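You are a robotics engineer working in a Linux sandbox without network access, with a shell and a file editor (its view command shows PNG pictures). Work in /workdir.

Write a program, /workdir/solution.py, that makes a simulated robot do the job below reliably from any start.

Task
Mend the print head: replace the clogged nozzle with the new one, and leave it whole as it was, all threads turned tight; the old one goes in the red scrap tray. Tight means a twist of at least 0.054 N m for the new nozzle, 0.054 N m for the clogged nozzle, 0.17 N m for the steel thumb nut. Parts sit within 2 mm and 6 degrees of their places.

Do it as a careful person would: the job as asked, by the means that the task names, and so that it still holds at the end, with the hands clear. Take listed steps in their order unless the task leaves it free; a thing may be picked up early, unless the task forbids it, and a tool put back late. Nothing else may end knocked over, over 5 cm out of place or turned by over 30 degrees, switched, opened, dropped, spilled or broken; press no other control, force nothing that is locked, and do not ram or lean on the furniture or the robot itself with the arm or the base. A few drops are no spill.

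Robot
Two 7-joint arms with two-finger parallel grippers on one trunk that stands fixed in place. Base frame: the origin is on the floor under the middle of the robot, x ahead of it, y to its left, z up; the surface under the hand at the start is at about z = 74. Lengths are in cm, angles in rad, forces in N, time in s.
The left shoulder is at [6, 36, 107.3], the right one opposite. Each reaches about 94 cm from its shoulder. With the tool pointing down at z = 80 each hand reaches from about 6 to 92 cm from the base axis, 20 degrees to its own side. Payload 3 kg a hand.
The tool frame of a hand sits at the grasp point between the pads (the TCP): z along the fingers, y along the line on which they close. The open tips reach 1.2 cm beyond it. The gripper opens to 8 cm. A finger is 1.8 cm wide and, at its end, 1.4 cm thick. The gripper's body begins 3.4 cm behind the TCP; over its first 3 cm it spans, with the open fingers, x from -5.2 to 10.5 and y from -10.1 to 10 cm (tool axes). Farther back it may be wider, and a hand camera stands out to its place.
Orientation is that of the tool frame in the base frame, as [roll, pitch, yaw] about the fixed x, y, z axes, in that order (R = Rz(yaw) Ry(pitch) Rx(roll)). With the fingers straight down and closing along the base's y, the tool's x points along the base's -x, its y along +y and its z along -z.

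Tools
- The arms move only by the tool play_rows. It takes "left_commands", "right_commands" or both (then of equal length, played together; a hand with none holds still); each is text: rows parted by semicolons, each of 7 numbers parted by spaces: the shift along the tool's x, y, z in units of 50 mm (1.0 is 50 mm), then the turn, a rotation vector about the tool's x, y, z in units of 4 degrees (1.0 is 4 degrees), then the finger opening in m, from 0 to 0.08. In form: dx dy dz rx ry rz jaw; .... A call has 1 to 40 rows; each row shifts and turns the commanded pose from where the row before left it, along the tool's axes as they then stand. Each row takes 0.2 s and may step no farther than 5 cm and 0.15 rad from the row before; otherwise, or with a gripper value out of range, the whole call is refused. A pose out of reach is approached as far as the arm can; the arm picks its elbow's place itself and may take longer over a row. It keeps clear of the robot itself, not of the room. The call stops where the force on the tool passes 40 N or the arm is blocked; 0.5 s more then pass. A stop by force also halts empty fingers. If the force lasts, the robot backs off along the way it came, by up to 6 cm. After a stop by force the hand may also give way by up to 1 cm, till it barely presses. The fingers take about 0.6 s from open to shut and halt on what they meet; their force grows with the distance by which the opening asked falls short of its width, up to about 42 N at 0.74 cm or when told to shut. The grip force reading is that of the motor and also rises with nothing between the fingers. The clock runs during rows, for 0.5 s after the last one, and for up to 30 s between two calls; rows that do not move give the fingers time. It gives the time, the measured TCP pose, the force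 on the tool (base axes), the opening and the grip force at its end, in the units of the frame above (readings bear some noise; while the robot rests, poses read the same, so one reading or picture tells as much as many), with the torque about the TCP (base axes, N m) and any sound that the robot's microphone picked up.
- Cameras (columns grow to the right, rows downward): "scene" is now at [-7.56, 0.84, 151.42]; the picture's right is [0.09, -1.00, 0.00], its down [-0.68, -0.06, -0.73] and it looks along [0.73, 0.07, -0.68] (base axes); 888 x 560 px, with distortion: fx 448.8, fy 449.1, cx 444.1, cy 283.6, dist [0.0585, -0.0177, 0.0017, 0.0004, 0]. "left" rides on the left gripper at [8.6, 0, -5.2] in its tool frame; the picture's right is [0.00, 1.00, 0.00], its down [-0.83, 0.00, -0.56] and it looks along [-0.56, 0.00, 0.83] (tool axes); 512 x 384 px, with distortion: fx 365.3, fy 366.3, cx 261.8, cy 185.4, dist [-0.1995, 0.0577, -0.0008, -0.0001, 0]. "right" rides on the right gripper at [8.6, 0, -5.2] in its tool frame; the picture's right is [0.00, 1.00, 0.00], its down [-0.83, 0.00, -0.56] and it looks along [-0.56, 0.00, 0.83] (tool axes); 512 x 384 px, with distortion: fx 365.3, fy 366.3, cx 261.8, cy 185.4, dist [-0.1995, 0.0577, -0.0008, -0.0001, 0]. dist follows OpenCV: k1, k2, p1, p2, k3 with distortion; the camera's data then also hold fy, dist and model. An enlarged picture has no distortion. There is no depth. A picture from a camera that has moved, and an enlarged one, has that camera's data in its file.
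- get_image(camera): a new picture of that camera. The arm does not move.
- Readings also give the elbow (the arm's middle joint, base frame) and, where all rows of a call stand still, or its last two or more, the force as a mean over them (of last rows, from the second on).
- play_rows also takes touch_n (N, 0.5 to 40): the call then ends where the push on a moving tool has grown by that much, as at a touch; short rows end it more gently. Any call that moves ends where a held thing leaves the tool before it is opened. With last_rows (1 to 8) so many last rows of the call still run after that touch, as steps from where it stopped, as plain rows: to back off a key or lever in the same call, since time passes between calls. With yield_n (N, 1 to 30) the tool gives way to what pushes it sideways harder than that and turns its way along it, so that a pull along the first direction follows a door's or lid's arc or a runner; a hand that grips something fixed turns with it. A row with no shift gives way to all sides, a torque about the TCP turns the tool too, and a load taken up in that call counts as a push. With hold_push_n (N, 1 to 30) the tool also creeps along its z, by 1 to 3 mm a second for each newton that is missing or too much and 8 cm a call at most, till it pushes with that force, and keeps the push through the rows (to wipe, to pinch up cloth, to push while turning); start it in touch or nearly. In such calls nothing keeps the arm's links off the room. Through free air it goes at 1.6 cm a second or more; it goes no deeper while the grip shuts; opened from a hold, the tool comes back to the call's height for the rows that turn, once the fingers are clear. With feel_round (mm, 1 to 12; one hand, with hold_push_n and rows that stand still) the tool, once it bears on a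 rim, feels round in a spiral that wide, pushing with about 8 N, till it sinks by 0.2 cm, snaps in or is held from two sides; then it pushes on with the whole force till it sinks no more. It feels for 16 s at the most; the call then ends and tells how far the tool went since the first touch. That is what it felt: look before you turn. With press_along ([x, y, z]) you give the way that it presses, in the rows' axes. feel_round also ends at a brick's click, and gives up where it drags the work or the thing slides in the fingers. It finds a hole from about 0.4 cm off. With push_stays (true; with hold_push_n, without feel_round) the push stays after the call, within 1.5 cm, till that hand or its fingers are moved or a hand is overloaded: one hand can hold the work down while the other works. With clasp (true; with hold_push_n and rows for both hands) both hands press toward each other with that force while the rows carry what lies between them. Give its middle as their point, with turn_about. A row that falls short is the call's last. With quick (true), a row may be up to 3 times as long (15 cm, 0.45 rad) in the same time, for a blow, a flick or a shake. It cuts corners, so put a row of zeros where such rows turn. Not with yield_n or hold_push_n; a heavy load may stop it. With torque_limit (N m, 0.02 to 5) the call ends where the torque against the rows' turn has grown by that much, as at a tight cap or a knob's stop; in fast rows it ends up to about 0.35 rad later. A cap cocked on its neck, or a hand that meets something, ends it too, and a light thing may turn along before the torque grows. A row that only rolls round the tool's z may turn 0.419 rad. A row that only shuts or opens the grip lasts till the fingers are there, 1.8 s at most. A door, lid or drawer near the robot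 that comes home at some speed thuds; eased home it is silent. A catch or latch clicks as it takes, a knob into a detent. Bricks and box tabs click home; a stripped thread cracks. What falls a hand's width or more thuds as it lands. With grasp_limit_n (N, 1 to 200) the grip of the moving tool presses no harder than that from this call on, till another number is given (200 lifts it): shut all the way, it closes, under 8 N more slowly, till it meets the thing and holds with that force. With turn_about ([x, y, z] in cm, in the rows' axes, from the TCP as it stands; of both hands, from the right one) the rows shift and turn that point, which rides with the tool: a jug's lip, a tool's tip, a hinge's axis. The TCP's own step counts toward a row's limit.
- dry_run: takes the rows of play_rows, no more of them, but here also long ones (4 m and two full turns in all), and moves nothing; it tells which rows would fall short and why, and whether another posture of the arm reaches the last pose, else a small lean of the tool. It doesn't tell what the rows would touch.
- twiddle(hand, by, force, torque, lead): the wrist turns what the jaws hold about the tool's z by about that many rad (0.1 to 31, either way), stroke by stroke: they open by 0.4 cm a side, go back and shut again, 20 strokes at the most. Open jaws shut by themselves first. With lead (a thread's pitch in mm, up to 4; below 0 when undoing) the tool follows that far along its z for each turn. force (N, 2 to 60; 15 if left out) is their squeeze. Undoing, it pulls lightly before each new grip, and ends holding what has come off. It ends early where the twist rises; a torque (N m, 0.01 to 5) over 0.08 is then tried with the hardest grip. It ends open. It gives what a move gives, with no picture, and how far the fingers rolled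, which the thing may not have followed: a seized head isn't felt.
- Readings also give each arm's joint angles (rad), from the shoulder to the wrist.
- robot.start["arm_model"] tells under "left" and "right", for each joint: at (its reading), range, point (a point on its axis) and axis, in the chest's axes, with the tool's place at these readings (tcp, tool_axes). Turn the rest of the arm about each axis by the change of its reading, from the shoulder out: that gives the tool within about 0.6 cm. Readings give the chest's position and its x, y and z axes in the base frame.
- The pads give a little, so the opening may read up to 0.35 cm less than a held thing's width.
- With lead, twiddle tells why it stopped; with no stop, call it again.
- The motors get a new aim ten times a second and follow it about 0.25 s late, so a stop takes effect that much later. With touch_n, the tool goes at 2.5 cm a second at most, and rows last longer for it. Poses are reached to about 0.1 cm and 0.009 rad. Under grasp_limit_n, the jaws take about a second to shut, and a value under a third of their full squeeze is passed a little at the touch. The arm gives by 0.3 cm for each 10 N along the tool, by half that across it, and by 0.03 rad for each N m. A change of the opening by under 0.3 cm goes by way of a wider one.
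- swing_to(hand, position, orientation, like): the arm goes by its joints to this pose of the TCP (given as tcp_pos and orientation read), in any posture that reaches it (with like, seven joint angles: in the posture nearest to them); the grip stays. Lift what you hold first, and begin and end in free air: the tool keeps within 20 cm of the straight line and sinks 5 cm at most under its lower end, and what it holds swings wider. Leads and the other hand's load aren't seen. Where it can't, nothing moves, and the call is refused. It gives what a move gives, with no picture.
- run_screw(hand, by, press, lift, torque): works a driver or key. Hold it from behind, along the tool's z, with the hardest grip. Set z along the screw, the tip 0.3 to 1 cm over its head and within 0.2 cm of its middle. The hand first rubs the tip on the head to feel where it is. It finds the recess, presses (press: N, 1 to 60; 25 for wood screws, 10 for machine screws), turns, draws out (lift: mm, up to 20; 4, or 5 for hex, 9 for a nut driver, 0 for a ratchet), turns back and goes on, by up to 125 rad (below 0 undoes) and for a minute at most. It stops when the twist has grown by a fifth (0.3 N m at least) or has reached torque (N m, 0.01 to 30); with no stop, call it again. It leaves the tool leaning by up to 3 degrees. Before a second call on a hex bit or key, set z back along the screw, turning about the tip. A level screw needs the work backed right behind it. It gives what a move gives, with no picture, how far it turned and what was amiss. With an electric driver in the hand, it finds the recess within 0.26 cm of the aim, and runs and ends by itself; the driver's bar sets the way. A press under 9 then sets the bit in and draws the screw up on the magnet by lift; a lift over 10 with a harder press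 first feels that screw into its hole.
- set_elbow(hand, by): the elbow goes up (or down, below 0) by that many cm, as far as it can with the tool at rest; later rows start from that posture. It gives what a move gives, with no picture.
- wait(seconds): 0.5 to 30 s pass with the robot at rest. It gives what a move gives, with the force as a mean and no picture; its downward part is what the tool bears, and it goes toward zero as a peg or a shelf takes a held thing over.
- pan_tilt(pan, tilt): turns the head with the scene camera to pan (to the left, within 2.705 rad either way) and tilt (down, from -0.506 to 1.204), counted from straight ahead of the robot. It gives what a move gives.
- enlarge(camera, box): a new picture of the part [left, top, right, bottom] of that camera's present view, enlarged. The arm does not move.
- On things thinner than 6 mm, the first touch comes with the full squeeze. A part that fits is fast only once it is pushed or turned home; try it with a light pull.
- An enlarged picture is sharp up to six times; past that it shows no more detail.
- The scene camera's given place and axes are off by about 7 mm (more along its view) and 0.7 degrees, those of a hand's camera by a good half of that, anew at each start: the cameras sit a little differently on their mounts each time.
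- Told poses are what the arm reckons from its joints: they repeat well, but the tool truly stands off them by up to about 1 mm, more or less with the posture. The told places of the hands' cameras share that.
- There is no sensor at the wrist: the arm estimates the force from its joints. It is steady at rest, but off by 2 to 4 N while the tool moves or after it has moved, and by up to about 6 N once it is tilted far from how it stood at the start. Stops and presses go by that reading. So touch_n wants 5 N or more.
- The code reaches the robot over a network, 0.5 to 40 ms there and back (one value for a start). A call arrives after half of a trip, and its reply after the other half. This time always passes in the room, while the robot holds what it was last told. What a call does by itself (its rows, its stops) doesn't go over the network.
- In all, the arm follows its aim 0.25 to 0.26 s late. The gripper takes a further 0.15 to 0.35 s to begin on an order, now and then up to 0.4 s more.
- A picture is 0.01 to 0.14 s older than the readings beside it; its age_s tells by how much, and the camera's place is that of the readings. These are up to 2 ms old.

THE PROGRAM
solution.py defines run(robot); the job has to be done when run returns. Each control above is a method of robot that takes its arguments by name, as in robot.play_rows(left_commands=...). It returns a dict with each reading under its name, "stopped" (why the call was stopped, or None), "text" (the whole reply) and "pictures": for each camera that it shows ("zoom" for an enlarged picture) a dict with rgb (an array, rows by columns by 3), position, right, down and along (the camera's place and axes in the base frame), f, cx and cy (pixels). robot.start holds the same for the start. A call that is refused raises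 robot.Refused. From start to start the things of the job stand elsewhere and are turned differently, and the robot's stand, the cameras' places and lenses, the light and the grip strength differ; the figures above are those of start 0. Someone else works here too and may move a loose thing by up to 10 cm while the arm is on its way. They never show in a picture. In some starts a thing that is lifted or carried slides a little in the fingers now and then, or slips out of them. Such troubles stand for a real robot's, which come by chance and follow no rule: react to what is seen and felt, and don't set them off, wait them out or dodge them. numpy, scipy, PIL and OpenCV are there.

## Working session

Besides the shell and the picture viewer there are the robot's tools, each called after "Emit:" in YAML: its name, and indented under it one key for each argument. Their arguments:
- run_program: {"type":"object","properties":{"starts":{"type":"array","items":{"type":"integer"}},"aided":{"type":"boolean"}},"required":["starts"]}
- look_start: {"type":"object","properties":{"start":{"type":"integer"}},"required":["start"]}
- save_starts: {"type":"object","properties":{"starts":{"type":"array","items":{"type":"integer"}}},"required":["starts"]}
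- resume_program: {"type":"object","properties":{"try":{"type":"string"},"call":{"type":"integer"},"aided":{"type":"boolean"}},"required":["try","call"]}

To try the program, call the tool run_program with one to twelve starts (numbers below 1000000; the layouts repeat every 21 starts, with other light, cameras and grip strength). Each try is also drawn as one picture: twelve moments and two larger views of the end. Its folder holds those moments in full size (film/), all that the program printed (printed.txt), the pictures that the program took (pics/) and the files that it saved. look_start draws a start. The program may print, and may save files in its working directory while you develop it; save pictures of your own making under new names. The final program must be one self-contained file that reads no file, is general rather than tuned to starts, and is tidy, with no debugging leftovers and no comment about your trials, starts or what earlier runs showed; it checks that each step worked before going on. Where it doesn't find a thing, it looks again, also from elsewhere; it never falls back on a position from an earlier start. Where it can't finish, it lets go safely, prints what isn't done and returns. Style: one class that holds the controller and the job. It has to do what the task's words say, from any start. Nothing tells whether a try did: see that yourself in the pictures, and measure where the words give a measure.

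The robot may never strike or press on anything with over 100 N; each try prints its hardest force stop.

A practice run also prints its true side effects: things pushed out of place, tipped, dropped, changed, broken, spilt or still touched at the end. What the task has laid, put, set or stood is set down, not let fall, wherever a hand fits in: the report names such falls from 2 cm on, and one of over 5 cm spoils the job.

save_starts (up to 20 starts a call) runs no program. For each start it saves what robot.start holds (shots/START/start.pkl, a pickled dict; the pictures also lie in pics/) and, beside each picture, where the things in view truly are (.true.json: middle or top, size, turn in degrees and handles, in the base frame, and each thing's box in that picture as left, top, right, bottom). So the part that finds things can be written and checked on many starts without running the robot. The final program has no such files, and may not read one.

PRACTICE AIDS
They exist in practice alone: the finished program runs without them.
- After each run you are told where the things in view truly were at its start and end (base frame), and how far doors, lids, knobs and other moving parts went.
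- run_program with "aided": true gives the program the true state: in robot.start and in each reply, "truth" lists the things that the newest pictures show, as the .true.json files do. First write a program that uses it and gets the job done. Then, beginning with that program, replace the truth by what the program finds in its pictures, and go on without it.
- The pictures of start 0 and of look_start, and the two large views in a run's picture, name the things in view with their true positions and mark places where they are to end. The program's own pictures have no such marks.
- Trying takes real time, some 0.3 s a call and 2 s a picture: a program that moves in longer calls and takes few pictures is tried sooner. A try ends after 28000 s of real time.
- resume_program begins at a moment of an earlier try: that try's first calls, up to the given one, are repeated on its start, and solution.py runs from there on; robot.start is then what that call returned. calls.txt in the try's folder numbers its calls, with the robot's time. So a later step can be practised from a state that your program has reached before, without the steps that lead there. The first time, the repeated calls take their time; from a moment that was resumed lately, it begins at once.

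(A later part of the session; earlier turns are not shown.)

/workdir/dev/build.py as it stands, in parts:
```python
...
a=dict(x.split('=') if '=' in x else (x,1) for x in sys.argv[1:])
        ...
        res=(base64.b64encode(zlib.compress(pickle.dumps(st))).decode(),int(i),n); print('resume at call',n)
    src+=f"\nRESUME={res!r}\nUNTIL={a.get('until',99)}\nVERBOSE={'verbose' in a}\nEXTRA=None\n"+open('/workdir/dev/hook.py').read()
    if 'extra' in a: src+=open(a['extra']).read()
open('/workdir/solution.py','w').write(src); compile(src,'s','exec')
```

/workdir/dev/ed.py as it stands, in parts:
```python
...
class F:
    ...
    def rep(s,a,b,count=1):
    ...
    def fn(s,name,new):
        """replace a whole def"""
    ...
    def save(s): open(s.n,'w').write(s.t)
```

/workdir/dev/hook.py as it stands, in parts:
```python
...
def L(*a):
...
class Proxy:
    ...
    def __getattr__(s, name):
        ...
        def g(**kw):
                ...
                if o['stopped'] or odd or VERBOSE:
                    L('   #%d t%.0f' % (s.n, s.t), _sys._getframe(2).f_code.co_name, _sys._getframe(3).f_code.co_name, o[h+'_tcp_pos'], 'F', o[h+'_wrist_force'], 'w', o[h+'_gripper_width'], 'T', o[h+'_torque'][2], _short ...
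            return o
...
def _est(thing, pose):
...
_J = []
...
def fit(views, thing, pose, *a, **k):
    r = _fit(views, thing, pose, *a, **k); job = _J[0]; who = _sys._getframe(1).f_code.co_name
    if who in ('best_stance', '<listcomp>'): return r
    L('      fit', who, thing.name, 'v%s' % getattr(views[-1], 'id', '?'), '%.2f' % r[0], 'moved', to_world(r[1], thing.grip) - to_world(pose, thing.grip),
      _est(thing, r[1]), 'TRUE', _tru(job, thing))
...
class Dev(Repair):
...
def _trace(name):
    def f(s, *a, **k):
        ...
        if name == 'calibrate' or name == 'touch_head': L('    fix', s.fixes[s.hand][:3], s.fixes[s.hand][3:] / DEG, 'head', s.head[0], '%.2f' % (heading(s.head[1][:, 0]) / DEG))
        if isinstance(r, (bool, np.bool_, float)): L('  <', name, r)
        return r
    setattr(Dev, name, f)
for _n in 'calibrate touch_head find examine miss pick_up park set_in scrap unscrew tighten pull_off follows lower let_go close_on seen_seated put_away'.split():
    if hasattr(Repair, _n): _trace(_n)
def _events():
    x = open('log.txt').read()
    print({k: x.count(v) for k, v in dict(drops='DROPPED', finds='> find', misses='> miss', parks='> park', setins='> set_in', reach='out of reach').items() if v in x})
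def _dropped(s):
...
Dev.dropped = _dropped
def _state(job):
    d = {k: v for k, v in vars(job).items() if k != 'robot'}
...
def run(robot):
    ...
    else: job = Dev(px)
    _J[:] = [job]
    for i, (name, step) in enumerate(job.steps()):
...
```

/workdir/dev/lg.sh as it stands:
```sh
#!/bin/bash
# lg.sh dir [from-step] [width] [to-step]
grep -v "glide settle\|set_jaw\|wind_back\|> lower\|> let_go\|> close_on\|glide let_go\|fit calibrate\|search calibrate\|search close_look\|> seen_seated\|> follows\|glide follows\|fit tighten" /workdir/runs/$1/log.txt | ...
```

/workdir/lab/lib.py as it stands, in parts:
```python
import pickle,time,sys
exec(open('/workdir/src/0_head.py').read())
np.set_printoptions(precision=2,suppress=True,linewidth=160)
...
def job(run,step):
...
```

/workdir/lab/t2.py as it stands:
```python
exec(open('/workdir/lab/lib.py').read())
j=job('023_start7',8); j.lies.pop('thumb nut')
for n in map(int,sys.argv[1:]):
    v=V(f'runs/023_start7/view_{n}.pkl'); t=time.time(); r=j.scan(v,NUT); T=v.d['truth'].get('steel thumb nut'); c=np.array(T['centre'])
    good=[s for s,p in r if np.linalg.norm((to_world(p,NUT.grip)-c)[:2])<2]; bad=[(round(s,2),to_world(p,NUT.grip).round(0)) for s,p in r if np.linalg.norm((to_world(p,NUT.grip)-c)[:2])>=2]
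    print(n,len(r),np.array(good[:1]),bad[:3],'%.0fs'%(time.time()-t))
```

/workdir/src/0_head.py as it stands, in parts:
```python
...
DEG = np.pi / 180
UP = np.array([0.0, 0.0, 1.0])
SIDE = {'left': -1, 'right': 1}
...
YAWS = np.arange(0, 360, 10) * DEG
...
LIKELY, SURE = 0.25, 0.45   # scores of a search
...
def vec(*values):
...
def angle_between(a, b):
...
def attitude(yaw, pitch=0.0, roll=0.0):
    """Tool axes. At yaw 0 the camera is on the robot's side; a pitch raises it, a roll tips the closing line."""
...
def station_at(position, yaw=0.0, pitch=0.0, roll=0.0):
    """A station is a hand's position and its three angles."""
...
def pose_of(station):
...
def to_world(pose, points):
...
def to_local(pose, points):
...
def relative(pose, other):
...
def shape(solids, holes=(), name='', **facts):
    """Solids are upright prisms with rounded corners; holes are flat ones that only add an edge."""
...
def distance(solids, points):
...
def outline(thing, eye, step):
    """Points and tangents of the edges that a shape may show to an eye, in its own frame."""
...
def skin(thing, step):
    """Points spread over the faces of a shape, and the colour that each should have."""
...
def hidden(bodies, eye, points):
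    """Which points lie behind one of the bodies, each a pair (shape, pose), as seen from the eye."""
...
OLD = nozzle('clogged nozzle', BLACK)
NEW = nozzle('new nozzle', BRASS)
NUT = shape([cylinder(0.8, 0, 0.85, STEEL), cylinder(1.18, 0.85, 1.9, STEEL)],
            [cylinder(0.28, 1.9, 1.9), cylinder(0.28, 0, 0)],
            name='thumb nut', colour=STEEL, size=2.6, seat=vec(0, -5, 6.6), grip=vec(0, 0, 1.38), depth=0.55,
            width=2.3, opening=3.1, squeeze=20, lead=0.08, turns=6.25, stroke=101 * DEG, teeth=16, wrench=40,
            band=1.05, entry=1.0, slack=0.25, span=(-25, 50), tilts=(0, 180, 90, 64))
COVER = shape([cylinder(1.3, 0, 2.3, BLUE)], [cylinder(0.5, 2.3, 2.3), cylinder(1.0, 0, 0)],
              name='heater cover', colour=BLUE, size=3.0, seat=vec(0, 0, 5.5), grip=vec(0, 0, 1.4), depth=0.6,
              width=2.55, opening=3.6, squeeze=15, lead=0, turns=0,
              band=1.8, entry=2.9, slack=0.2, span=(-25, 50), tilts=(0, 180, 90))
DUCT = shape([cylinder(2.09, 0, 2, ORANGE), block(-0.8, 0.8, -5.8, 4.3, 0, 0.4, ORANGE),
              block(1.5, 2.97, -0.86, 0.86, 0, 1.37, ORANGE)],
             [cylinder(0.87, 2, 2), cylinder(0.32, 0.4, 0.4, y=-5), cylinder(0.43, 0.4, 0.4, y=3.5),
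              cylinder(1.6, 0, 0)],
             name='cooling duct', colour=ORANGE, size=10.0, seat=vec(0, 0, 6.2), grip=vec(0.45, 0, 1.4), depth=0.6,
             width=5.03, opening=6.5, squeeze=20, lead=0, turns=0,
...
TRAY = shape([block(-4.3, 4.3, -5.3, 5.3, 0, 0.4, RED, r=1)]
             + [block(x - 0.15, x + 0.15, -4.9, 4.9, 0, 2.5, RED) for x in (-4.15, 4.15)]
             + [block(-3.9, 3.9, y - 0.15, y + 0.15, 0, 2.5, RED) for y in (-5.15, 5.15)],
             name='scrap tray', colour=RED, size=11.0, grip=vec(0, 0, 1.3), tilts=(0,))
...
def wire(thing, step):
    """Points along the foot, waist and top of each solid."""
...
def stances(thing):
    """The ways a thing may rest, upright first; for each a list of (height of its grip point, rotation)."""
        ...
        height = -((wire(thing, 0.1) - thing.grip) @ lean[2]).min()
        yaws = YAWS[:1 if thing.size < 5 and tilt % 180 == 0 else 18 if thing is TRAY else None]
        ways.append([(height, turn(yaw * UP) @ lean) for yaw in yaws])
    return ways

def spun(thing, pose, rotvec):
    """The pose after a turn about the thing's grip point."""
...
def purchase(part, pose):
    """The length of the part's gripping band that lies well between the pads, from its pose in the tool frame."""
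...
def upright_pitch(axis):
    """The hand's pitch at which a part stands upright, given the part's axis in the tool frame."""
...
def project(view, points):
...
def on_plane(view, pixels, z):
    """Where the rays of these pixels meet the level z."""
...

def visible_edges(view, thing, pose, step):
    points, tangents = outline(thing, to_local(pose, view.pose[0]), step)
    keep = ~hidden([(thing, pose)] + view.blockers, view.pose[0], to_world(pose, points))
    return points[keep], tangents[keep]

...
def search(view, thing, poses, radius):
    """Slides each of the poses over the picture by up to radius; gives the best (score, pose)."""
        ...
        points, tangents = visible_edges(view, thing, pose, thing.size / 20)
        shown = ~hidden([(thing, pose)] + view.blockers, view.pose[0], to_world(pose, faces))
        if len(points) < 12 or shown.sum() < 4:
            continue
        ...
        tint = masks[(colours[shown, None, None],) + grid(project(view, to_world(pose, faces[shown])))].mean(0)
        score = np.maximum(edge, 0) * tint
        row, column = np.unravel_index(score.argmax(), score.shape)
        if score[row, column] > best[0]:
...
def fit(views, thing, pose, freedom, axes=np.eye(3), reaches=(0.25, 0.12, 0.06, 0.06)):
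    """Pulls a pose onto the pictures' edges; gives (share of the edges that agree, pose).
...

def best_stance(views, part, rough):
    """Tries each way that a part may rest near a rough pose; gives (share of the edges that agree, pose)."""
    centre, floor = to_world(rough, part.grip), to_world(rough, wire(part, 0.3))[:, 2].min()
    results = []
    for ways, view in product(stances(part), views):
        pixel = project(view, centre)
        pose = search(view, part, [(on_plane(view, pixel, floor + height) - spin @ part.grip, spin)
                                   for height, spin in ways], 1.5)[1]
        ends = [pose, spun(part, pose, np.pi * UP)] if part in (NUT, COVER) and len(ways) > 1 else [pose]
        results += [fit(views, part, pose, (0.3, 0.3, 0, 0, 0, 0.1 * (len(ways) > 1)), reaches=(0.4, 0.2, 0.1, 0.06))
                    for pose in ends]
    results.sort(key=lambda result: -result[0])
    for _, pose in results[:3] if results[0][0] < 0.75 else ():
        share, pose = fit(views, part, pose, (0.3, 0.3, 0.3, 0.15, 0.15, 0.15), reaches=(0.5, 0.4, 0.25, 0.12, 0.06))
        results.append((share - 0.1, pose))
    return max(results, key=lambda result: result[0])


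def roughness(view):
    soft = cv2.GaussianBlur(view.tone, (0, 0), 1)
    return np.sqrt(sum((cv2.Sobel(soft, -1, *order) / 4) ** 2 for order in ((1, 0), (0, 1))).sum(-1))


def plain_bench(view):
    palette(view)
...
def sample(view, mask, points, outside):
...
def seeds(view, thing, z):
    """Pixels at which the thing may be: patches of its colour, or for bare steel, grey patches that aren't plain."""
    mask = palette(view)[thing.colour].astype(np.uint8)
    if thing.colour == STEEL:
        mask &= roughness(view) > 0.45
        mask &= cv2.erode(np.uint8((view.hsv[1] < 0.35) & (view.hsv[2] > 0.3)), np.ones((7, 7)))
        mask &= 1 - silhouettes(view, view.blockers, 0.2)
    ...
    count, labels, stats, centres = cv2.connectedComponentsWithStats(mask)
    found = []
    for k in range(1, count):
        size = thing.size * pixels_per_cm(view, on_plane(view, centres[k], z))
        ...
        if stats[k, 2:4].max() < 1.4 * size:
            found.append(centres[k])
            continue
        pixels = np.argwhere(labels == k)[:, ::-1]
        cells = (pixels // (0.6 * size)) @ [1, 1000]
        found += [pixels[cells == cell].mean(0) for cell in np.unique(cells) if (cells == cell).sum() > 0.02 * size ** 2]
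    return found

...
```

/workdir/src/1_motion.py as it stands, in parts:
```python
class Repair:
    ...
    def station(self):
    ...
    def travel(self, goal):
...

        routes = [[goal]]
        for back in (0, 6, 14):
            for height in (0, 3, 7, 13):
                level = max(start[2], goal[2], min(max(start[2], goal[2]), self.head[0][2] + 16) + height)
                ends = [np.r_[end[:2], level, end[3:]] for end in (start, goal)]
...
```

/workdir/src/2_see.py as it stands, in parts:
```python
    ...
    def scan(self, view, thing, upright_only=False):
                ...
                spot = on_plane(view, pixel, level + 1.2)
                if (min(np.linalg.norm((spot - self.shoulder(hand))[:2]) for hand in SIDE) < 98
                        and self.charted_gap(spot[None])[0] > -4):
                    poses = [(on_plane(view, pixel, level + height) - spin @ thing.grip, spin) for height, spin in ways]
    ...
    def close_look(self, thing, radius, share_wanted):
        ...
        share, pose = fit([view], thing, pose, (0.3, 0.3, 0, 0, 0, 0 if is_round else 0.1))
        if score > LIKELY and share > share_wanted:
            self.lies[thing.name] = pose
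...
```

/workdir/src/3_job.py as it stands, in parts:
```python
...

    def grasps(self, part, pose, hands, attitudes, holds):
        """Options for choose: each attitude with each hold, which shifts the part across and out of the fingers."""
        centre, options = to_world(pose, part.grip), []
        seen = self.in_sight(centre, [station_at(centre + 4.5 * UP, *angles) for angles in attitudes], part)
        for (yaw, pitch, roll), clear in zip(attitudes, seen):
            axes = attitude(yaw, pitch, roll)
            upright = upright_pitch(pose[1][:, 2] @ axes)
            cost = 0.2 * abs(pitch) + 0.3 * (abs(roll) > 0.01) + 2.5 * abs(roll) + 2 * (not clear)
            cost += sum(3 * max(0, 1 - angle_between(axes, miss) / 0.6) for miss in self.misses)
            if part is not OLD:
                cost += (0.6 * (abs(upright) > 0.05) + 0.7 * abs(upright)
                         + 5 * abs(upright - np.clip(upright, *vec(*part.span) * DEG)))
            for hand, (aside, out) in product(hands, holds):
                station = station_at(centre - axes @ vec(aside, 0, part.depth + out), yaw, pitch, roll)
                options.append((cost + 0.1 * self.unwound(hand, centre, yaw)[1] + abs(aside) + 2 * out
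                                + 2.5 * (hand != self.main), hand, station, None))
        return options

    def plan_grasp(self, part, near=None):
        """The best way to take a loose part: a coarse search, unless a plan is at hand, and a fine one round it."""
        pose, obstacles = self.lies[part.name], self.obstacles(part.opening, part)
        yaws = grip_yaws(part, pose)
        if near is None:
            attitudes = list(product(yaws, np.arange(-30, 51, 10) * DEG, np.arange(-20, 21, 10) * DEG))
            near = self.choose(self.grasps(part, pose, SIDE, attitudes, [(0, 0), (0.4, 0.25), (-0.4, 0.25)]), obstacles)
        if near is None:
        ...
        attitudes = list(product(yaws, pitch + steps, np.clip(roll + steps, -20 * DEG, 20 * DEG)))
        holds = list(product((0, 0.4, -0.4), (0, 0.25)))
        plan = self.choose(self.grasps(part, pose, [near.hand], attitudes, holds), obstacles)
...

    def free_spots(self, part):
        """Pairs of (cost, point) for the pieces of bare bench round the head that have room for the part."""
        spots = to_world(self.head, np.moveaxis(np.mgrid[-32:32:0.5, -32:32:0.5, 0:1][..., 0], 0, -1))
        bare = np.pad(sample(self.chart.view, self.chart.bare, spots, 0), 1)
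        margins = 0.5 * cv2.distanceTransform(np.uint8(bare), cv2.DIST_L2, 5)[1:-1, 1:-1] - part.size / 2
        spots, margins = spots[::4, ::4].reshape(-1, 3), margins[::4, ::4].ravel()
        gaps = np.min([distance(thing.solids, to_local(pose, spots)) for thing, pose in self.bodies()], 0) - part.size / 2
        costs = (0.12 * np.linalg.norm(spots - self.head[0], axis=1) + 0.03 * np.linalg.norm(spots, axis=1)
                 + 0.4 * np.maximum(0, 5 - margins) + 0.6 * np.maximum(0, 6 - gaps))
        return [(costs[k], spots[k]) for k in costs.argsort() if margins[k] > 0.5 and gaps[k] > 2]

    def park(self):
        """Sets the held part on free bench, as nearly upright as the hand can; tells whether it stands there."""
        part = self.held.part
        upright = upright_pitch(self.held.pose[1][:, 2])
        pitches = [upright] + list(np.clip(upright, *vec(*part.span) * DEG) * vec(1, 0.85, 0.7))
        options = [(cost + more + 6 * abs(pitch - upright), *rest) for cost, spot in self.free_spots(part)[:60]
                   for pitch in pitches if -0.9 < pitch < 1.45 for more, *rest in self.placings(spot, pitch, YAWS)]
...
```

View /workdir/tmp/m.png

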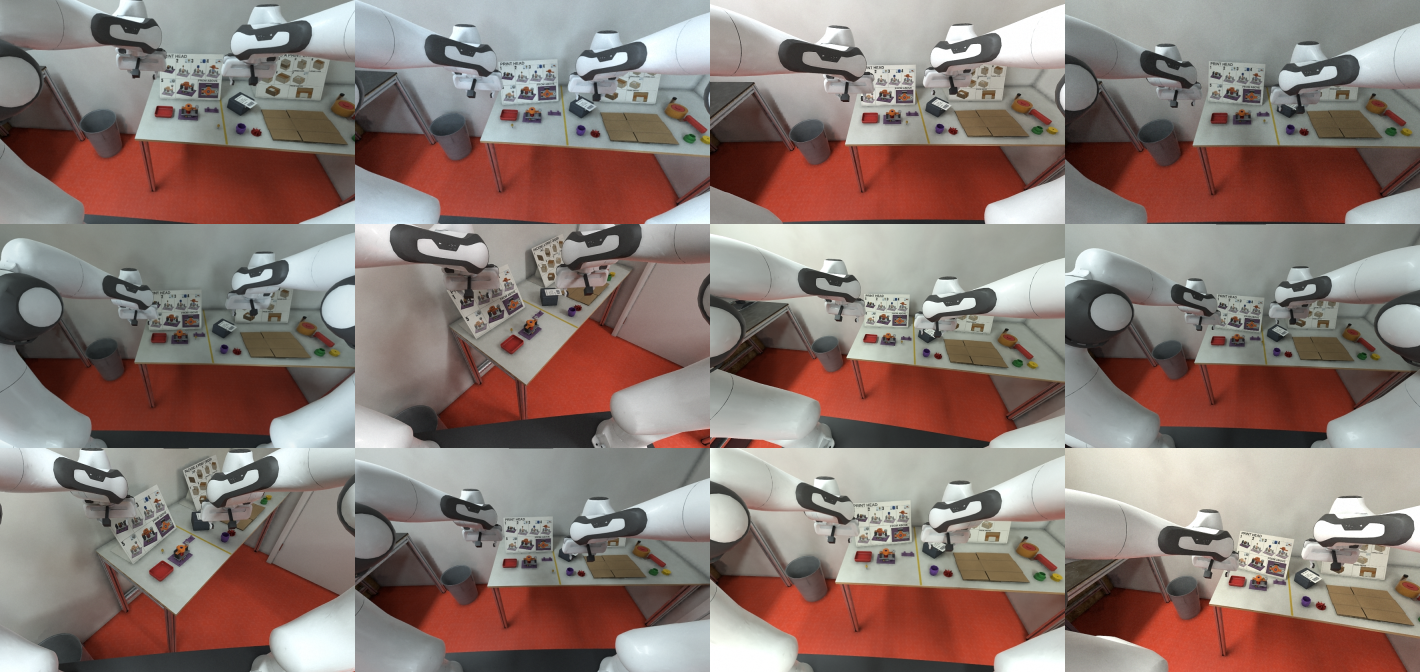

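```bash
cd /workdir && python3 - <<'E'
import sys; sys.path.insert(0,'dev')
from ed import F
f=F('0_head.py')
f.rep('''        yaws = YAWS[:1 if thing.size < 5 and tilt % 180 == 0 else 18 if thing is TRAY else None]
''','''        yaws = YAWS[:18 if thing is TRAY else None] if thing.size > 5 else YAWS[::2] if tilt % 180 else [0]
''')
f.rep('''        shown = ~hidden([(thing, pose)] + view.blockers, view.pose[0], to_world(pose, faces))
''','''        shown = in_view(view, thing, pose, faces)
''')
f.rep("score = np.maximum(edge, 0) * tint\n","score = np.maximum(edge, 0) * tint * min(1, 5 * shown.mean())\n")
f.rep('''def visible_edges(view, thing, pose, step):
    points, tangents = outline(thing, to_local(pose, view.pose[0]), step)
    keep = ~hidden([(thing, pose)] + view.blockers, view.pose[0], to_world(pose, points))
''','''def in_view(view, thing, pose, points):
    """Which of a thing's own points neither it nor another body hides."""
    return ~hidden([(thing, pose)] + view.blockers, view.pose[0], to_world(pose, points))


def visible_edges(view, thing, pose, step):
    points, tangents = outline(thing, to_local(pose, view.pose[0]), step)
    keep = in_view(view, thing, pose, points)
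''')
f.fn('best_stance','''
def best_stance(views, part, rough):
    """Tries each way that a part may rest near a rough pose; gives (share of the edges that agree, pose)."""
    centre, floor = to_world(rough, part.grip), to_world(rough, wire(part, 0.3))[:, 2].min()
    faces = skin(part, part.size / 10)[0]

    def judged(pose, freedom, reaches, handicap=0.0):
        share, pose = fit(views, part, pose, freedom, reaches=reaches)
        shown = np.mean([in_view(view, part, pose, faces) for view in views])
        return share * min(1, 6 * shown) - handicap, pose

    results = []
    for ways, view in product(stances(part), views):
        pixel, is_spun = project(view, centre), len(ways) > 1
        pose = search(view, part, [(on_plane(view, pixel, floor + height) - spin @ part.grip, spin)
                                   for height, spin in ways], 1.5)[1]
        ends = [pose, spun(part, pose, np.pi * UP)] if part in (NUT, COVER) and is_spun else [pose]
        results += [judged(pose, (0.3, 0.3, 0, 0, 0, 0.15 * is_spun), (0.4, 0.2, 0.1, 0.06)) for pose in ends]
    results.sort(key=lambda result: -result[0])
    if results[0][0] < 0.75:
        results += [judged(pose, (0.3, 0.3, 0.3, 0.15, 0.15, 0.15), (0.5, 0.4, 0.25, 0.12, 0.06), 0.1)
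                    for _, pose in results[:3]]
    return max(results, key=lambda result: result[0])
''')
f.rep('''    """Pixels at which the thing may be: patches of its colour, or for bare steel, grey patches that aren't plain."""
''','''    """Pixels at which the thing may be: patches of its colour, or for bare steel, grey patches that aren't plain.

    Patches of the right size come first, and among them those nearest to the middle of the picture.
    """
''')
f.rep('''    found = []
    for k in range(1, count):''','''    whole, pieces = [], []
    for k in range(1, count):''')
f.rep("            found.append(centres[k])\n","            (whole if stats[k, 4] > 0.1 * size ** 2 else pieces).append(centres[k])\n")
f.rep("        found += [pixels[cells == cell].mean(0) for cell in np.unique(cells) if (cells == cell).sum() > 0.02 * size ** 2]\n    return found",
"""        pieces += [pixels[cells == cell].mean(0) for cell in np.unique(cells) if (cells == cell).sum() > size ** 2 / 50]
    middle = vec(*mask.shape[::-1]) / 2
    return [pixel for group in (whole, pieces) for pixel in sorted(group, key=lambda at: np.linalg.norm(at - middle))]""")
f.save()
f=F('2_see.py')
f.rep("                if (min(np.linalg.norm((spot - self.shoulder(hand))[:2]) for hand in SIDE) < 98\n                        and self.charted_gap(spot[None])[0] > -4):",
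      "                reach = min(np.linalg.norm((spot - self.shoulder(hand))[:2]) for hand in SIDE)\n                if len(found) < 45 and reach < 98 and self.charted_gap(spot[None])[0] > -4:")
f.rep("if score > LIKELY and share > share_wanted:","if score > LIKELY / 2 and share > share_wanted:")
f.save()
f=F('3_job.py')
f.fn('grasps','''
    def grasps(self, part, pose, hands, attitudes, holds):
        """Options for choose: each attitude with each hold, which shifts the part across and out of the fingers."""
        centre, options = to_world(pose, part.grip), []
        floor = to_world(pose, wire(part, 0.3))[:, 2].min() + 0.17
        seen = self.in_sight(centre, [station_at(centre + 4.5 * UP, *angles) for angles in attitudes], part)
        for (yaw, pitch, roll), clear in zip(attitudes, seen):
            axes = attitude(yaw, pitch, roll)
            upright = upright_pitch(pose[1][:, 2] @ axes)
            tips = np.abs(axes[2]) @ vec(0.95, part.opening / 2 + 1.4, 1.2)
            cost = 0.2 * abs(pitch) + 0.3 * (abs(roll) > 0.01) + 2.5 * abs(roll) + 2 * (not clear)
            cost += sum(3 * max(0, 1 - angle_between(axes, miss) / 0.6) for miss in self.misses)
            if part is not OLD:
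                cost += (0.6 * (abs(upright) > 0.05) + 0.7 * abs(upright)
                         + 5 * abs(upright - np.clip(upright, *vec(*part.span) * DEG)))
            for aside, out in holds:
                position = centre - axes @ vec(aside, 0, part.depth + out)
                position[2] = max(position[2], floor + tips)
                hold = purchase(part, relative((position, axes), pose))
                options += [(cost + abs(aside) + 2 * out + 8 * max(0, 0.6 - hold) + 2.5 * (hand != self.main)
                             + 0.1 * self.unwound(hand, centre, yaw)[1], hand, station_at(position, yaw, pitch, roll), None)
                            for hand in hands if hold > 0.3]
        return options
''')
f.rep("[(0, 0), (0.4, 0.25), (-0.4, 0.25)]","[(0, 0), (0.45, 0.2), (-0.45, 0.2)]")
f.rep("holds = list(product((0, 0.4, -0.4), (0, 0.25)))","holds = list(product((0, 0.3, -0.3, 0.55, -0.55), (0, 0.2)))")
f.fn('free_spots','''
    def free_spots(self, part):
        """Pairs of (cost, point) for the pieces of bare bench round the head that have room for the part."""
        spots = to_world(self.head, np.moveaxis(np.mgrid[-32:32:0.5, -32:32:0.5, 0:1][..., 0], 0, -1))
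        bare = np.uint8(sample(self.chart.view, self.chart.bare, spots, 0))
        bench = cv2.fillConvexPoly(0 * bare, cv2.convexHull(cv2.findNonZero(bare)), 1)
        margins, edges = (0.5 * distance_transform_edt(np.pad(mask, 1))[1:-1:3, 1:-1:3].ravel() - part.size / 2
                          for mask in (bare, bench))
        spots = spots[::3, ::3].reshape(-1, 3)
        gaps = np.min([distance(thing.solids, to_local(pose, spots)) for thing, pose in self.bodies()], 0) - part.size / 2
        costs = (0.12 * np.linalg.norm(spots - self.head[0], axis=1) + 0.03 * np.linalg.norm(spots, axis=1)
                 + 0.3 * np.maximum(0, 4 - margins) + 0.6 * np.maximum(0, 5 - gaps) + 0.25 * np.maximum(0, 12 - edges))
        return [(costs[k], spots[k]) for k in costs.argsort() if margins[k] > 0.5 and gaps[k] > 2]
''')
f.rep("self.free_spots(part)[:60]","self.free_spots(part)[:100]")
f.save()
f=F('1_motion.py')
f.rep('''        routes = [[goal]]
''','''        top = max(start[2], goal[2])
        bends = [start + (goal - start) * (share if start[2] == top else 1 - share) for share in (0.3, 0.5, 0.7)]
        routes = [[goal]] + [[np.r_[bend[:2], top, bend[3:]], goal] for bend in bends]
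''')
f.rep("level = max(start[2], goal[2], min(max(start[2], goal[2]), self.head[0][2] + 16) + height)","level = max(top, min(top, self.head[0][2] + 16) + height)")
f.save()
E
timeout 300 python3 lab/t2.py 109 334 335 345 353; python3 lab/t3.py 023_start7 350 359
cat > lab/t4.py <<'E'
exec(open('/workdir/lab/lib.py').read())
j=job('023_start7',8); j.hand='left'
P=lambda r: r and '%s %s yaw %.0f pitch %.0f roll %.0f cost %.2f gap %.2f'%(r.hand,r.station[:3],*(r.station[3:]/DEG),r.cost,r.gap)
j.lies.pop('thumb nut')
for part in (NUT,COVER,NEW,DUCT):
  if part in j.mounted: j.mounted.remove(part)
  for tilt,ways in zip(part.tilts,stances(part)):
    h,spin=ways[min(3,len(ways)-1)]; pose=(vec(63,5,j.head[0][2]+h)-spin@part.grip,spin); j.lies[part.name]=pose
    t=time.time(); r=j.plan_grasp(part)
    if r: rel=relative(pose_of(r.station),pose); print(part.name,tilt,P(r),'hold %.2f'%purchase(part,rel),'upright %.0f'%(upright_pitch(rel[1][:,2])/DEG),'%.1fs'%(time.time()-t))
    else: print(part.name,tilt,None)
  j.lies.pop(part.name)
print([(round(c,1),s[:2]) for c,s in j.free_spots(NUT)[:6]])
E
python3 lab/t4.py
```

```text
109 45 [0.67] [(0.32, array([77., -3., 75.])), (0.3, array([74.,  5., 76.])), (0.3, array([74.,  5., 75.]))] 7s
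334 45 [0.4] [(0.32, array([77., 16., 75.])), (0.28, array([76., 16., 76.])), (0.28, array([78., 20., 75.]))] 8s
335 5 [] [(0.26, array([79., 20., 75.])), (0.25, array([79., 20., 75.])), (0.16, array([77., 20., 75.]))] 1s
345 40 [0.62] [(0.41, array([75.,  5., 78.])), (0.39, array([74.,  5., 75.])), (0.37, array([75.,  5., 76.]))] 8s
353 45 [0.6] [(0.34, array([78., 17., 75.])), (0.34, array([79., 20., 75.])), (0.32, array([79., 16., 76.]))] 7s
350 0.78 [65.86 13.98 75.15] tilt 64 ([65.7, 14.0, 75.1], 63) 1.5s
359 0.44 [78.95  6.02 75.17] tilt 77 ([65.7, 14.0, 75.1], 63) 1.7s
thumb nut 0 left [63.    5.   75.95] yaw -80 pitch 0 roll 0 cost 0.00 gap 0.73 hold 0.96 upright 0 0.5s
thumb nut 180 left [63.    5.01 75.7 ] yaw -80 pitch -30 roll 0 cost 12.08 gap 0.17 hold 0.54 upright 150 0.4s
thumb nut 90 left [62.98  4.97 75.82] yaw -120 pitch -25 roll 0 cost 3.25 gap 0.31 hold 0.95 upright 65 0.0s
thumb nut 64 left [63.09  5.16 75.86] yaw -120 pitch -20 roll 0 cost 1.28 gap 0.39 hold 1.04 upright 44 0.0s
heater cover 0 left [63.    5.   76.02] yaw -80 pitch 0 roll 0 cost 0.00 gap 0.80 hold 1.28 upright 0 0.5s
heater cover 180 left [62.95  5.3  75.7 ] yaw -80 pitch -30 roll 0 cost 11.27 gap 0.17 hold 1.10 upright 150 0.5s
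heater cover 90 left [63.1   5.34 76.26] yaw -120 pitch -35 roll -10 cost 2.68 gap 0.16 hold 0.60 upright 55 0.0s
new nozzle 0 left [63.   5.  77.5] yaw -80 pitch 0 roll 0 cost 0.00 gap 1.77 hold 0.61 upright 0 0.5s
new nozzle 90 left [63.15  5.25 75.67] yaw -120 pitch -20 roll 0 cost 1.60 gap 0.19 hold 0.62 upright 70 0.0s
cooling duct 0 left [63.    5.   76.02] yaw -60 pitch 0 roll 0 cost 0.03 gap 0.80 hold 0.99 upright 0 0.0s
cooling duct 180 left [62.98  5.03 75.7 ] yaw -60 pitch -30 roll 0 cost 8.98 gap 0.17 hold 0.67 upright 150 0.0s
[(np.float64(4.6), array([68.12, -0.07])), (np.float64(4.7), array([72.62, -1.56])), (np.float64(4.7), array([71.12, -1.56])), (np.float64(4.7), array([69.62, -1.56])), (np.float64(4.8), array([68.12, -1.57])), (np.float64(4.8), array([74.12, -3.06]))]
```

```bash
cd /workdir && python3 - <<'E'
s=open('dev/hook.py').read()
s=s.replace("def _state(job):",'''_count = {}
def _play(s, stations, jaws=None, **o):
    if DROPS and s.held and not o and len(stations) > 4 and jaws is None and _sys._getframe(1).f_code.co_name == 'travel':
        part = s.held.part
        if _count.get(part.name, 0) < 2 and _J[1].random() < DROPS:
            _count[part.name] = _count.get(part.name, 0) + 1
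            k = int(_J[1].integers(0, len(stations) - 1)); way = list(stations[:k + 3])
            way += [way[-1]] * (k + 9 - len(way))
            L('  INJECT', part.name, way[k][:3])
            Repair.play(s, way, [0] * k + [part.opening + 0.5] * 3 + [0] * 6)
            return False
    return Repair.play(s, stations, jaws, **o)
Dev.play = _play
def _state(job):''')
s=s.replace("_J[:] = [job]","_J[:] = [job, np.random.default_rng(int(abs(robot.start['left_tcp_pos'][0]) * 1000) + SEED)]")
s=s.replace("_sys._getframe(2).f_code.co_name, _sys._getframe(3).f_code.co_name, o[h","_sys._getframe(3).f_code.co_name, _sys._getframe(4).f_code.co_name, o[h")
s=s.replace("dict(drops='DROPPED',","dict(drops='DROPPED', injected='INJECT',")
s=s.replace("if who in ('best_stance', '<listcomp>'): return r","if who in ('judged', '<listcomp>'): return r")
s=s.replace("    L('      fit', who,","    if who == 'check_load' and k.get('x', a[-1])[0] > 0.2: return r\n    L('      fit', who,")
s=s.replace("        if isinstance(r, (bool,","        if name == 'check_load' and s.held: L('      load', _est(s.held.part, s.load_pose()))\n        if isinstance(r, (bool,").replace("seen_seated put_away'","seen_seated put_away check_load'")
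open('dev/hook.py','w').write(s)
s=open('dev/build.py').read()
s=s.replace("EXTRA=None\\n","EXTRA=None\\nDROPS={a.get('drops',0)}\\nSEED={a.get('seed',0)}\\n")
open('dev/build.py','w').write(s)
E
sed -i 's/> seen_seated\\|/> seen_seated\\|> check_load\\|< check_load True\\|< seen_seated True\\|< close_on True\\|/' dev/lg.sh; python3 dev/build.py verbose drops=0.35
```

```text
(no output)
```

Emit:
run_program:
  starts: [4,6,8,9,10,14,15,20]
  aided: true

```text
start 4: the program ran to its end; ended at 854 s after 457 calls; force stops 0; side effects: none; picture: runs/024_start4/film.png
truly, at the start (base frame, cm): cooling duct middle [76.4, 0.2, 81.2], turned -90.0 degrees; new nozzle middle [73.1, -13.8, 76.0], turned 25.0 degrees; silicone heater cover middle [76.0, 1.0, 80.7], turned -90.0 degrees; steel thumb nut middle [76.0, -4.0, 81.5], turned -90.0 degrees; clogged nozzle middle [76.0, 1.0, 80.4], turned -90.0 degrees; red scrap tray top [77.0, 16.5, 74.4], turned -90.0 degrees; printed plant pot middle [65.0, -29.0, 76.4], turned -90.0 degrees; red scrap tray middle [77.0, 16.5, 75.2], turned -90.0 degrees; printed impeller middle [65.0, -38.0, 75.3], turned -70.0 degrees; shipping label middle [84.2, -34.3, 81.5], turned -45.0 degrees
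truly, at the end (base frame, cm): cooling duct middle [76.5, 0.2, 81.2], turned -90.0 degrees; new nozzle middle [76.0, 1.0, 80.4], turned -86.0 degrees; silicone heater cover middle [76.0, 1.0, 80.7], turned -79.0 degrees; steel thumb nut middle [76.0, -4.0, 81.5], turned 173.0 degrees; clogged nozzle middle [78.3, 14.1, 75.1], turned -47.0 degrees; red scrap tray top [77.1, 16.6, 74.4], turned -90.0 degrees; printed impeller middle [65.0, -38.0, 75.3], turned -70.0 degrees; printed plant pot middle [65.0, -29.0, 76.4], turned -90.0 degrees
truly, parts that move: small shipping carton left bottom flap turns from 90 (shut) to 0 (open) degrees: 0 at the start, 0 to 0 on the way, 0 at the end; small shipping carton left wall turns from 90 (shut) to 0 (open) degrees: 2 at the start, 2 to 2 on the way, 2 at the end; small shipping carton left top flap turns from 90 (shut) to 0 (open) degrees: 0 at the start, 0 to 0 on the way, 0 at the end
{'drops': 2, 'injected': 2, 'finds': 3, 'parks': 5, 'setins': 7}
done #457 t854 real 908

start 6: the program ran to its end; ended at 563 s after 301 calls; force stops 0; side effects: none; picture: runs/024_start6/film.png
truly, at the start (base frame, cm): cooling duct middle [76.4, 0.2, 81.2], turned -90.0 degrees; new nozzle middle [77.0, -10.9, 76.0], turned 80.0 degrees; silicone heater cover middle [76.0, 1.0, 80.7], turned -90.0 degrees; steel thumb nut middle [76.0, -4.0, 81.5], turned -90.0 degrees; clogged nozzle middle [76.0, 1.0, 80.4], turned -90.0 degrees; red scrap tray top [77.0, 16.5, 74.4], turned -90.0 degrees; printed plant pot middle [65.0, -29.0, 76.4], turned -90.0 degrees; red scrap tray middle [77.0, 16.5, 75.2], turned -90.0 degrees; printed impeller middle [65.0, -38.0, 75.3], turned -70.0 degrees; shipping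 label middle [84.2, -34.3, 81.5], turned -45.0 degrees; label feeder middle [86.1, -32.4, 77.7], turned -45.0 degrees; small shipping carton left bottom flap middle [64.5, -53.0, 74.8], turned to 0.0 degrees (shut 90.0, open 0.0); small shipping carton left wall middle [73.0, -53.0, 74.8], turned to 2.0 degrees (shut 90.0, open 0.0); small shipping carton front bottom flap middle [64.1, -56.5, 74.2], turned to 0.0 degrees (shut 90.0, open 0.0); small shipping carton middle [73.0, -56.5, 74.2], turned -90.0 degrees; small shipping carton left top flap middle [81.5, -53.0, 74.8], turned to 0.0 degrees (shut 90.0, open 0.0)
truly, at the end (base frame, cm): cooling duct middle [62.7, 4.3, 75.0], turned -91.0 degrees; new nozzle middle [81.0, -4.9, 75.2], turned 9.0 degrees; silicone heater cover middle [77.0, -8.4, 75.3], turned 24.0 degrees; steel thumb nut middle [68.0, -10.1, 74.9], turned -8.0 degrees; clogged nozzle middle [76.2, 16.7, 75.2], turned 92.0 degrees; red scrap tray top [77.1, 16.5, 74.4], turned -90.0 degrees; printed impeller middle [65.0, -38.0, 75.3], turned -70.0 degrees; printed plant pot middle [65.0, -29.0, 76.4], turned -90.0 degrees
truly, parts that move: small shipping carton left bottom flap turns from 90 (shut) to 0 (open) degrees: 0 at the start, 0 to 0 on the way, 0 at the end; small shipping carton left wall turns from 90 (shut) to 0 (open) degrees: 2 at the start, 2 to 2 on the way, 2 at the end; small shipping carton front bottom flap turns from 90 (shut) to 0 (open) degrees: 0 at the start, 0 to 0 on the way, 0 at the end; small shipping carton left top flap turns from 90 (shut) to 0 (open) degrees: 0 at the start, 0 to 0 on the way, 0 at the end; small shipping carton front top flap turns from 90 (shut) to 0 (open) degrees: 0 at the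 start, 0 to 0 on the way, 0 at the end
FAILED put on the new nozzle #297 RuntimeError('there is no room to take the new nozzle')
{'drops': 3, 'injected': 3, 'finds': 4, 'parks': 4, 'setins': 2}

start 8: the program ran to its end; ended at 574 s after 293 calls; force stops 0; side effects: none; picture: runs/024_start8/film.png
truly, at the start (base frame, cm): cooling duct middle [68.0, -9.4, 81.2], turned -45.0 degrees; new nozzle middle [67.5, 2.6, 76.0], turned 89.0 degrees; silicone heater cover middle [67.2, -9.2, 80.7], turned -45.0 degrees; steel thumb nut middle [70.7, -12.7, 81.5], turned -45.0 degrees; clogged nozzle middle [67.2, -9.2, 80.4], turned -45.0 degrees; red scrap tray top [56.9, 2.5, 74.4], turned -45.0 degrees; red scrap tray middle [56.9, 2.5, 75.2], turned -45.0 degrees; leaflet middle [84.9, 14.4, 87.3], turned -48.0 degrees; printed plant pot middle [80.6, -38.2, 76.4], turned -45.0 degrees
truly, at the end (base frame, cm): cooling duct middle [50.9, -10.3, 75.0], turned -40.0 degrees; new nozzle middle [70.5, -7.3, 78.8], turned -18.0 degrees; silicone heater cover middle [77.4, 0.7, 75.1], turned -65.0 degrees; steel thumb nut middle [73.7, -20.5, 74.9], turned -9.0 degrees; clogged nozzle middle [56.8, 2.6, 75.1], turned 119.0 degrees; red scrap tray top [56.9, 2.5, 74.4], turned -45.0 degrees
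truly, parts that move: small shipping carton left bottom flap turns from 90 (shut) to 0 (open) degrees: 0 at the start, 0 to 0 on the way, 0 at the end; small shipping carton left wall turns from 90 (shut) to 0 (open) degrees: 2 at the start, 2 to 2 on the way, 2 at the end; small shipping carton front bottom flap turns from 90 (shut) to 0 (open) degrees: 0 at the start, 0 to 0 on the way, 0 at the end; small shipping carton left top flap turns from 90 (shut) to 0 (open) degrees: 0 at the start, 0 to 0 on the way, 0 at the end; small shipping carton front top flap turns from 90 (shut) to 0 (open) degrees: 0 at the start, 0 to 0 on the way, 0 at the end
FAILED put on the new nozzle #290 RuntimeError('the new nozzle was not found')
{'drops': 2, 'injected': 2, 'finds': 3, 'parks': 3, 'setins': 1}

start 9: the program ran to its end; ended at 805 s after 410 calls; force stops 0; side effects: none; picture: runs/024_start9/film.png
truly, at the start (base frame, cm): cooling duct middle [76.4, 10.2, 81.2], turned -90.0 degrees; new nozzle middle [75.1, -0.4, 76.0], turned -50.0 degrees; silicone heater cover middle [76.0, 11.0, 80.7], turned -90.0 degrees; steel thumb nut middle [76.0, 6.0, 81.5], turned -90.0 degrees; clogged nozzle middle [76.0, 11.0, 80.4], turned -90.0 degrees; red scrap tray top [77.0, 26.5, 74.4], turned -90.0 degrees; printed plant pot middle [65.0, -19.0, 76.4], turned -90.0 degrees; printed impeller middle [65.0, -28.0, 75.3], turned -70.0 degrees; shipping label middle [84.2, -24.3, 81.5], turned -45.0 degrees; small shipping carton left bottom flap middle [64.5, -43.0, 74.8], turned to 0.0 degrees (shut 90.0, open 0.0); red scrap tray middle [77.0, 26.5, 75.2], turned -90.0 degrees; label feeder middle [86.1, -22.4, 77.7], turned -45.0 degrees
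truly, at the end (base frame, cm): cooling duct middle [76.5, 10.3, 81.2], turned -90.0 degrees; new nozzle middle [76.0, 11.0, 80.4], turned -51.0 degrees; silicone heater cover middle [76.0, 11.0, 80.7], turned -169.0 degrees; steel thumb nut middle [76.0, 6.0, 81.5], turned -156.0 degrees; clogged nozzle middle [80.0, 25.5, 75.2], turned -26.0 degrees; red scrap tray top [77.0, 26.4, 74.4], turned -90.0 degrees; small shipping carton left bottom flap middle [64.5, -43.0, 74.8], turned to 0.0 degrees (shut 90.0, open 0.0)
truly, parts that move: small shipping carton left bottom flap turns from 90 (shut) to 0 (open) degrees: 0 at the start, 0 to 0 on the way, 0 at the end; small shipping carton left wall turns from 90 (shut) to 0 (open) degrees: 2 at the start, 2 to 2 on the way, 2 at the end; small shipping carton left top flap turns from 90 (shut) to 0 (open) degrees: 0 at the start, 0 to 0 on the way, 0 at the end
{'drops': 4, 'injected': 4, 'finds': 5, 'parks': 4, 'setins': 7}
done #410 t805 real 881

start 10: the program ran to its end; ended at 360 s after 159 calls; force stops 0; side effects: none; picture: runs/024_start10/film.png
truly, at the start (base frame, cm): cooling duct middle [76.4, 5.2, 81.2], turned -90.0 degrees; new nozzle middle [80.7, 3.0, 76.6], turned -95.0 degrees; silicone heater cover middle [76.0, 6.0, 80.7], turned -90.0 degrees; steel thumb nut middle [76.0, 1.0, 81.5], turned -90.0 degrees; clogged nozzle middle [76.0, 6.0, 80.4], turned -90.0 degrees; red scrap tray top [77.0, 21.5, 74.4], turned -90.0 degrees; printed plant pot middle [65.0, -24.0, 76.4], turned -90.0 degrees; shipping label middle [84.2, -29.3, 81.5], turned -45.0 degrees; printed impeller middle [65.0, -33.0, 75.3], turned -70.0 degrees; label feeder middle [86.1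, -27.4, 77.7], turned -45.0 degrees; red scrap tray middle [77.0, 21.5, 75.2], turned -90.0 degrees; small shipping carton left bottom flap middle [64.5, -48.0, 74.8], turned to 0.0 degrees (shut 90.0, open 0.0)
truly, at the end (base frame, cm): cooling duct middle [59.5, 5.5, 75.0], turned -96.0 degrees; new nozzle middle [80.7, 3.0, 76.6], turned -95.0 degrees; silicone heater cover middle [66.7, 14.7, 75.1], turned -89.0 degrees; steel thumb nut middle [68.1, -5.0, 74.9], turned -16.0 degrees; clogged nozzle middle [78.5, 21.5, 75.1], turned 153.0 degrees; red scrap tray top [77.0, 21.5, 74.4], turned -90.0 degrees
truly, parts that move: small shipping carton left bottom flap turns from 90 (shut) to 0 (open) degrees: 0 at the start, 0 to 0 on the way, 0 at the end; small shipping carton left wall turns from 90 (shut) to 0 (open) degrees: 2 at the start, 2 to 2 on the way, 2 at the end
FAILED put on the new nozzle #155 RuntimeError('there is no room to take the new nozzle')
{'drops': 1, 'injected': 1, 'finds': 2, 'parks': 3}

start 14: the program ran to its end; ended at 905 s after 562 calls; force stops 0; side effects: head clogged was dropped, not set down; picture: runs/024_start14/film.png
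truly, at the start (base frame, cm): cooling duct middle [76.4, 5.2, 81.2], turned -90.0 degrees; new nozzle middle [92.4, -13.4, 76.0], turned -5.0 degrees; silicone heater cover middle [76.0, 6.0, 80.7], turned -90.0 degrees; steel thumb nut middle [76.0, 1.0, 81.5], turned -90.0 degrees; clogged nozzle middle [76.0, 6.0, 80.4], turned -90.0 degrees; red scrap tray top [77.0, 21.5, 74.4], turned -90.0 degrees; printed plant pot middle [65.0, -24.0, 76.4], turned -90.0 degrees; printed impeller middle [65.0, -33.0, 75.3], turned -70.0 degrees; shipping label middle [84.2, -29.3, 81.5], turned -45.0 degrees; label feeder middle [86.1, -27.4, 77.7], turned -45.0 degrees; red scrap tray middle [77.0, 21.5, 75.2], turned -90.0 degrees; small shipping carton left bottom flap middle [64.5, -48.0, 74.8], turned to 0.0 degrees (shut 90.0, open 0.0); small shipping carton left wall middle [73.0, -48.0, 74.8], turned to 2.0 degrees (shut 90.0, open 0.0); small shipping carton front bottom flap middle [64.1, -51.5, 74.2], turned to 0.0 degrees (shut 90.0, open 0.0); small shipping carton left top flap middle [81.5, -48.0, 74.8], turned to 0.0 degrees (shut 90.0, open 0.0); small shipping carton middle [73.0, -51.5, 74.2], turned -90.0 degrees
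truly, at the end (base frame, cm): cooling duct middle [63.6, 15.3, 75.0], turned -91.0 degrees; new nozzle middle [76.0, 6.0, 80.8], turned -170.0 degrees; silicone heater cover middle [65.1, 2.5, 75.1], turned -59.0 degrees; steel thumb nut middle [68.1, -4.9, 74.9], turned 0.0 degrees; clogged nozzle middle [77.2, 21.4, 75.1], turned 180.0 degrees; red scrap tray top [77.0, 21.5, 74.4], turned -90.0 degrees; small shipping carton left bottom flap middle [64.5, -48.0, 74.8], turned to 0.0 degrees (shut 90.0, open 0.0)
truly, parts that move: small shipping carton left bottom flap turns from 90 (shut) to 0 (open) degrees: 0 at the start, 0 to 0 on the way, 0 at the end; small shipping carton left wall turns from 90 (shut) to 0 (open) degrees: 2 at the start, 2 to 2 on the way, 2 at the end; small shipping carton front bottom flap turns from 90 (shut) to 0 (open) degrees: 0 at the start, 0 to 0 on the way, 0 at the end; small shipping carton left top flap turns from 90 (shut) to 0 (open) degrees: 0 at the start, 0 to 0 on the way, 0 at the end; small shipping carton front top flap turns from 90 (shut) to 0 (open) degrees: 0 at the start, 0 to 0 on the way, 0 at the end
FAILED put on the new nozzle #557 RuntimeError('the new nozzle does not go into its seat')
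{'drops': 7, 'injected': 3, 'finds': 16, 'misses': 8, 'parks': 4, 'setins': 1}

start 15: the program ran to its end; ended at 318 s after 159 calls; force stops 0; side effects: none; picture: runs/024_start15/film.png
truly, at the start (base frame, cm): cooling duct middle [68.0, -9.4, 81.2], turned -45.0 degrees; new nozzle middle [71.5, 1.5, 76.0], turned 68.0 degrees; silicone heater cover middle [67.2, -9.2, 80.7], turned -45.0 degrees; steel thumb nut middle [70.7, -12.7, 81.5], turned -45.0 degrees; clogged nozzle middle [67.2, -9.2, 80.4], turned -45.0 degrees; red scrap tray top [56.9, 2.5, 74.4], turned -45.0 degrees; leaflet middle [86.0, 12.2, 87.3], turned -40.0 degrees; red scrap tray middle [56.9, 2.5, 75.2], turned -45.0 degrees; printed plant pot middle [80.6, -38.2, 76.4], turned -45.0 degrees
truly, at the end (base frame, cm): cooling duct middle [72.9, -17.8, 76.5], turned -52.0 degrees; new nozzle middle [71.5, 1.5, 76.0], turned 68.0 degrees; silicone heater cover middle [67.2, -9.2, 80.7], turned -45.0 degrees; steel thumb nut middle [53.4, -8.9, 74.9], turned -2.0 degrees; clogged nozzle middle [67.2, -9.2, 80.4], turned -45.0 degrees; red scrap tray top [56.9, 2.5, 74.4], turned -45.0 degrees
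truly, parts that move: small shipping carton left wall turns from 90 (shut) to 0 (open) degrees: 2 at the start, 2 to 2 on the way, 2 at the end; small shipping carton left top flap turns from 90 (shut) to 0 (open) degrees: 0 at the start, 0 to 0 on the way, 0 at the end; small shipping carton left bottom flap turns from 90 (shut) to 0 (open) degrees: 0 at the start, 0 to 0 on the way, 0 at the end; small shipping carton front bottom flap turns from 90 (shut) to 0 (open) degrees: 0 at the start, 0 to 0 on the way, 0 at the end; small shipping carton front top flap turns from 90 (shut) to 0 (open) degrees: 0 at the start, 0 to 0 on the way, 0 at the end
FAILED take off the cooling duct #156 RuntimeError('the cooling duct was not found')
{'drops': 1, 'injected': 1, 'finds': 2, 'parks': 2}

start 20: the program ran to its end; ended at 501 s after 263 calls; force stops 0; side effects: none; picture: runs/024_start20/film.png
truly, at the start (base frame, cm): cooling duct middle [81.4, 10.2, 81.2], turned -90.0 degrees; new nozzle middle [77.3, 12.3, 76.6], turned -53.0 degrees; silicone heater cover middle [81.0, 11.0, 80.7], turned -90.0 degrees; steel thumb nut middle [81.0, 6.0, 81.5], turned -90.0 degrees; clogged nozzle middle [81.0, 11.0, 80.4], turned -90.0 degrees; red scrap tray top [82.0, 26.5, 74.4], turned -90.0 degrees; printed plant pot middle [70.0, -19.0, 76.4], turned -90.0 degrees; printed impeller middle [70.0, -28.0, 75.3], turned -70.0 degrees
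truly, at the end (base frame, cm): cooling duct middle [69.5, -2.1, 75.0], turned -88.0 degrees; new nozzle middle [71.9, 13.0, 74.8], turned 8.0 degrees; silicone heater cover middle [69.8, 10.4, 75.1], turned -59.0 degrees; steel thumb nut middle [77.3, -9.7, 74.9], turned 42.0 degrees; clogged nozzle middle [81.7, 25.9, 75.1], turned -11.0 degrees; red scrap tray top [82.0, 26.5, 74.4], turned -90.0 degrees
truly, parts that move: small shipping carton left bottom flap turns from 90 (shut) to 0 (open) degrees: 0 at the start, 0 to 0 on the way, 0 at the end; small shipping carton left wall turns from 90 (shut) to 0 (open) degrees: 2 at the start, 2 to 2 on the way, 2 at the end; small shipping carton left top flap turns from 90 (shut) to 0 (open) degrees: 0 at the start, 0 to 0 on the way, 0 at the end; small shipping carton front bottom flap turns from 90 (shut) to 0 (open) degrees: 0 at the start, 0 to 0 on the way, 0 at the end
FAILED put on the new nozzle #259 RuntimeError('there is no room to take the new nozzle')
{'drops': 2, 'injected': 2, 'finds': 3, 'parks': 4, 'setins': 2}
```

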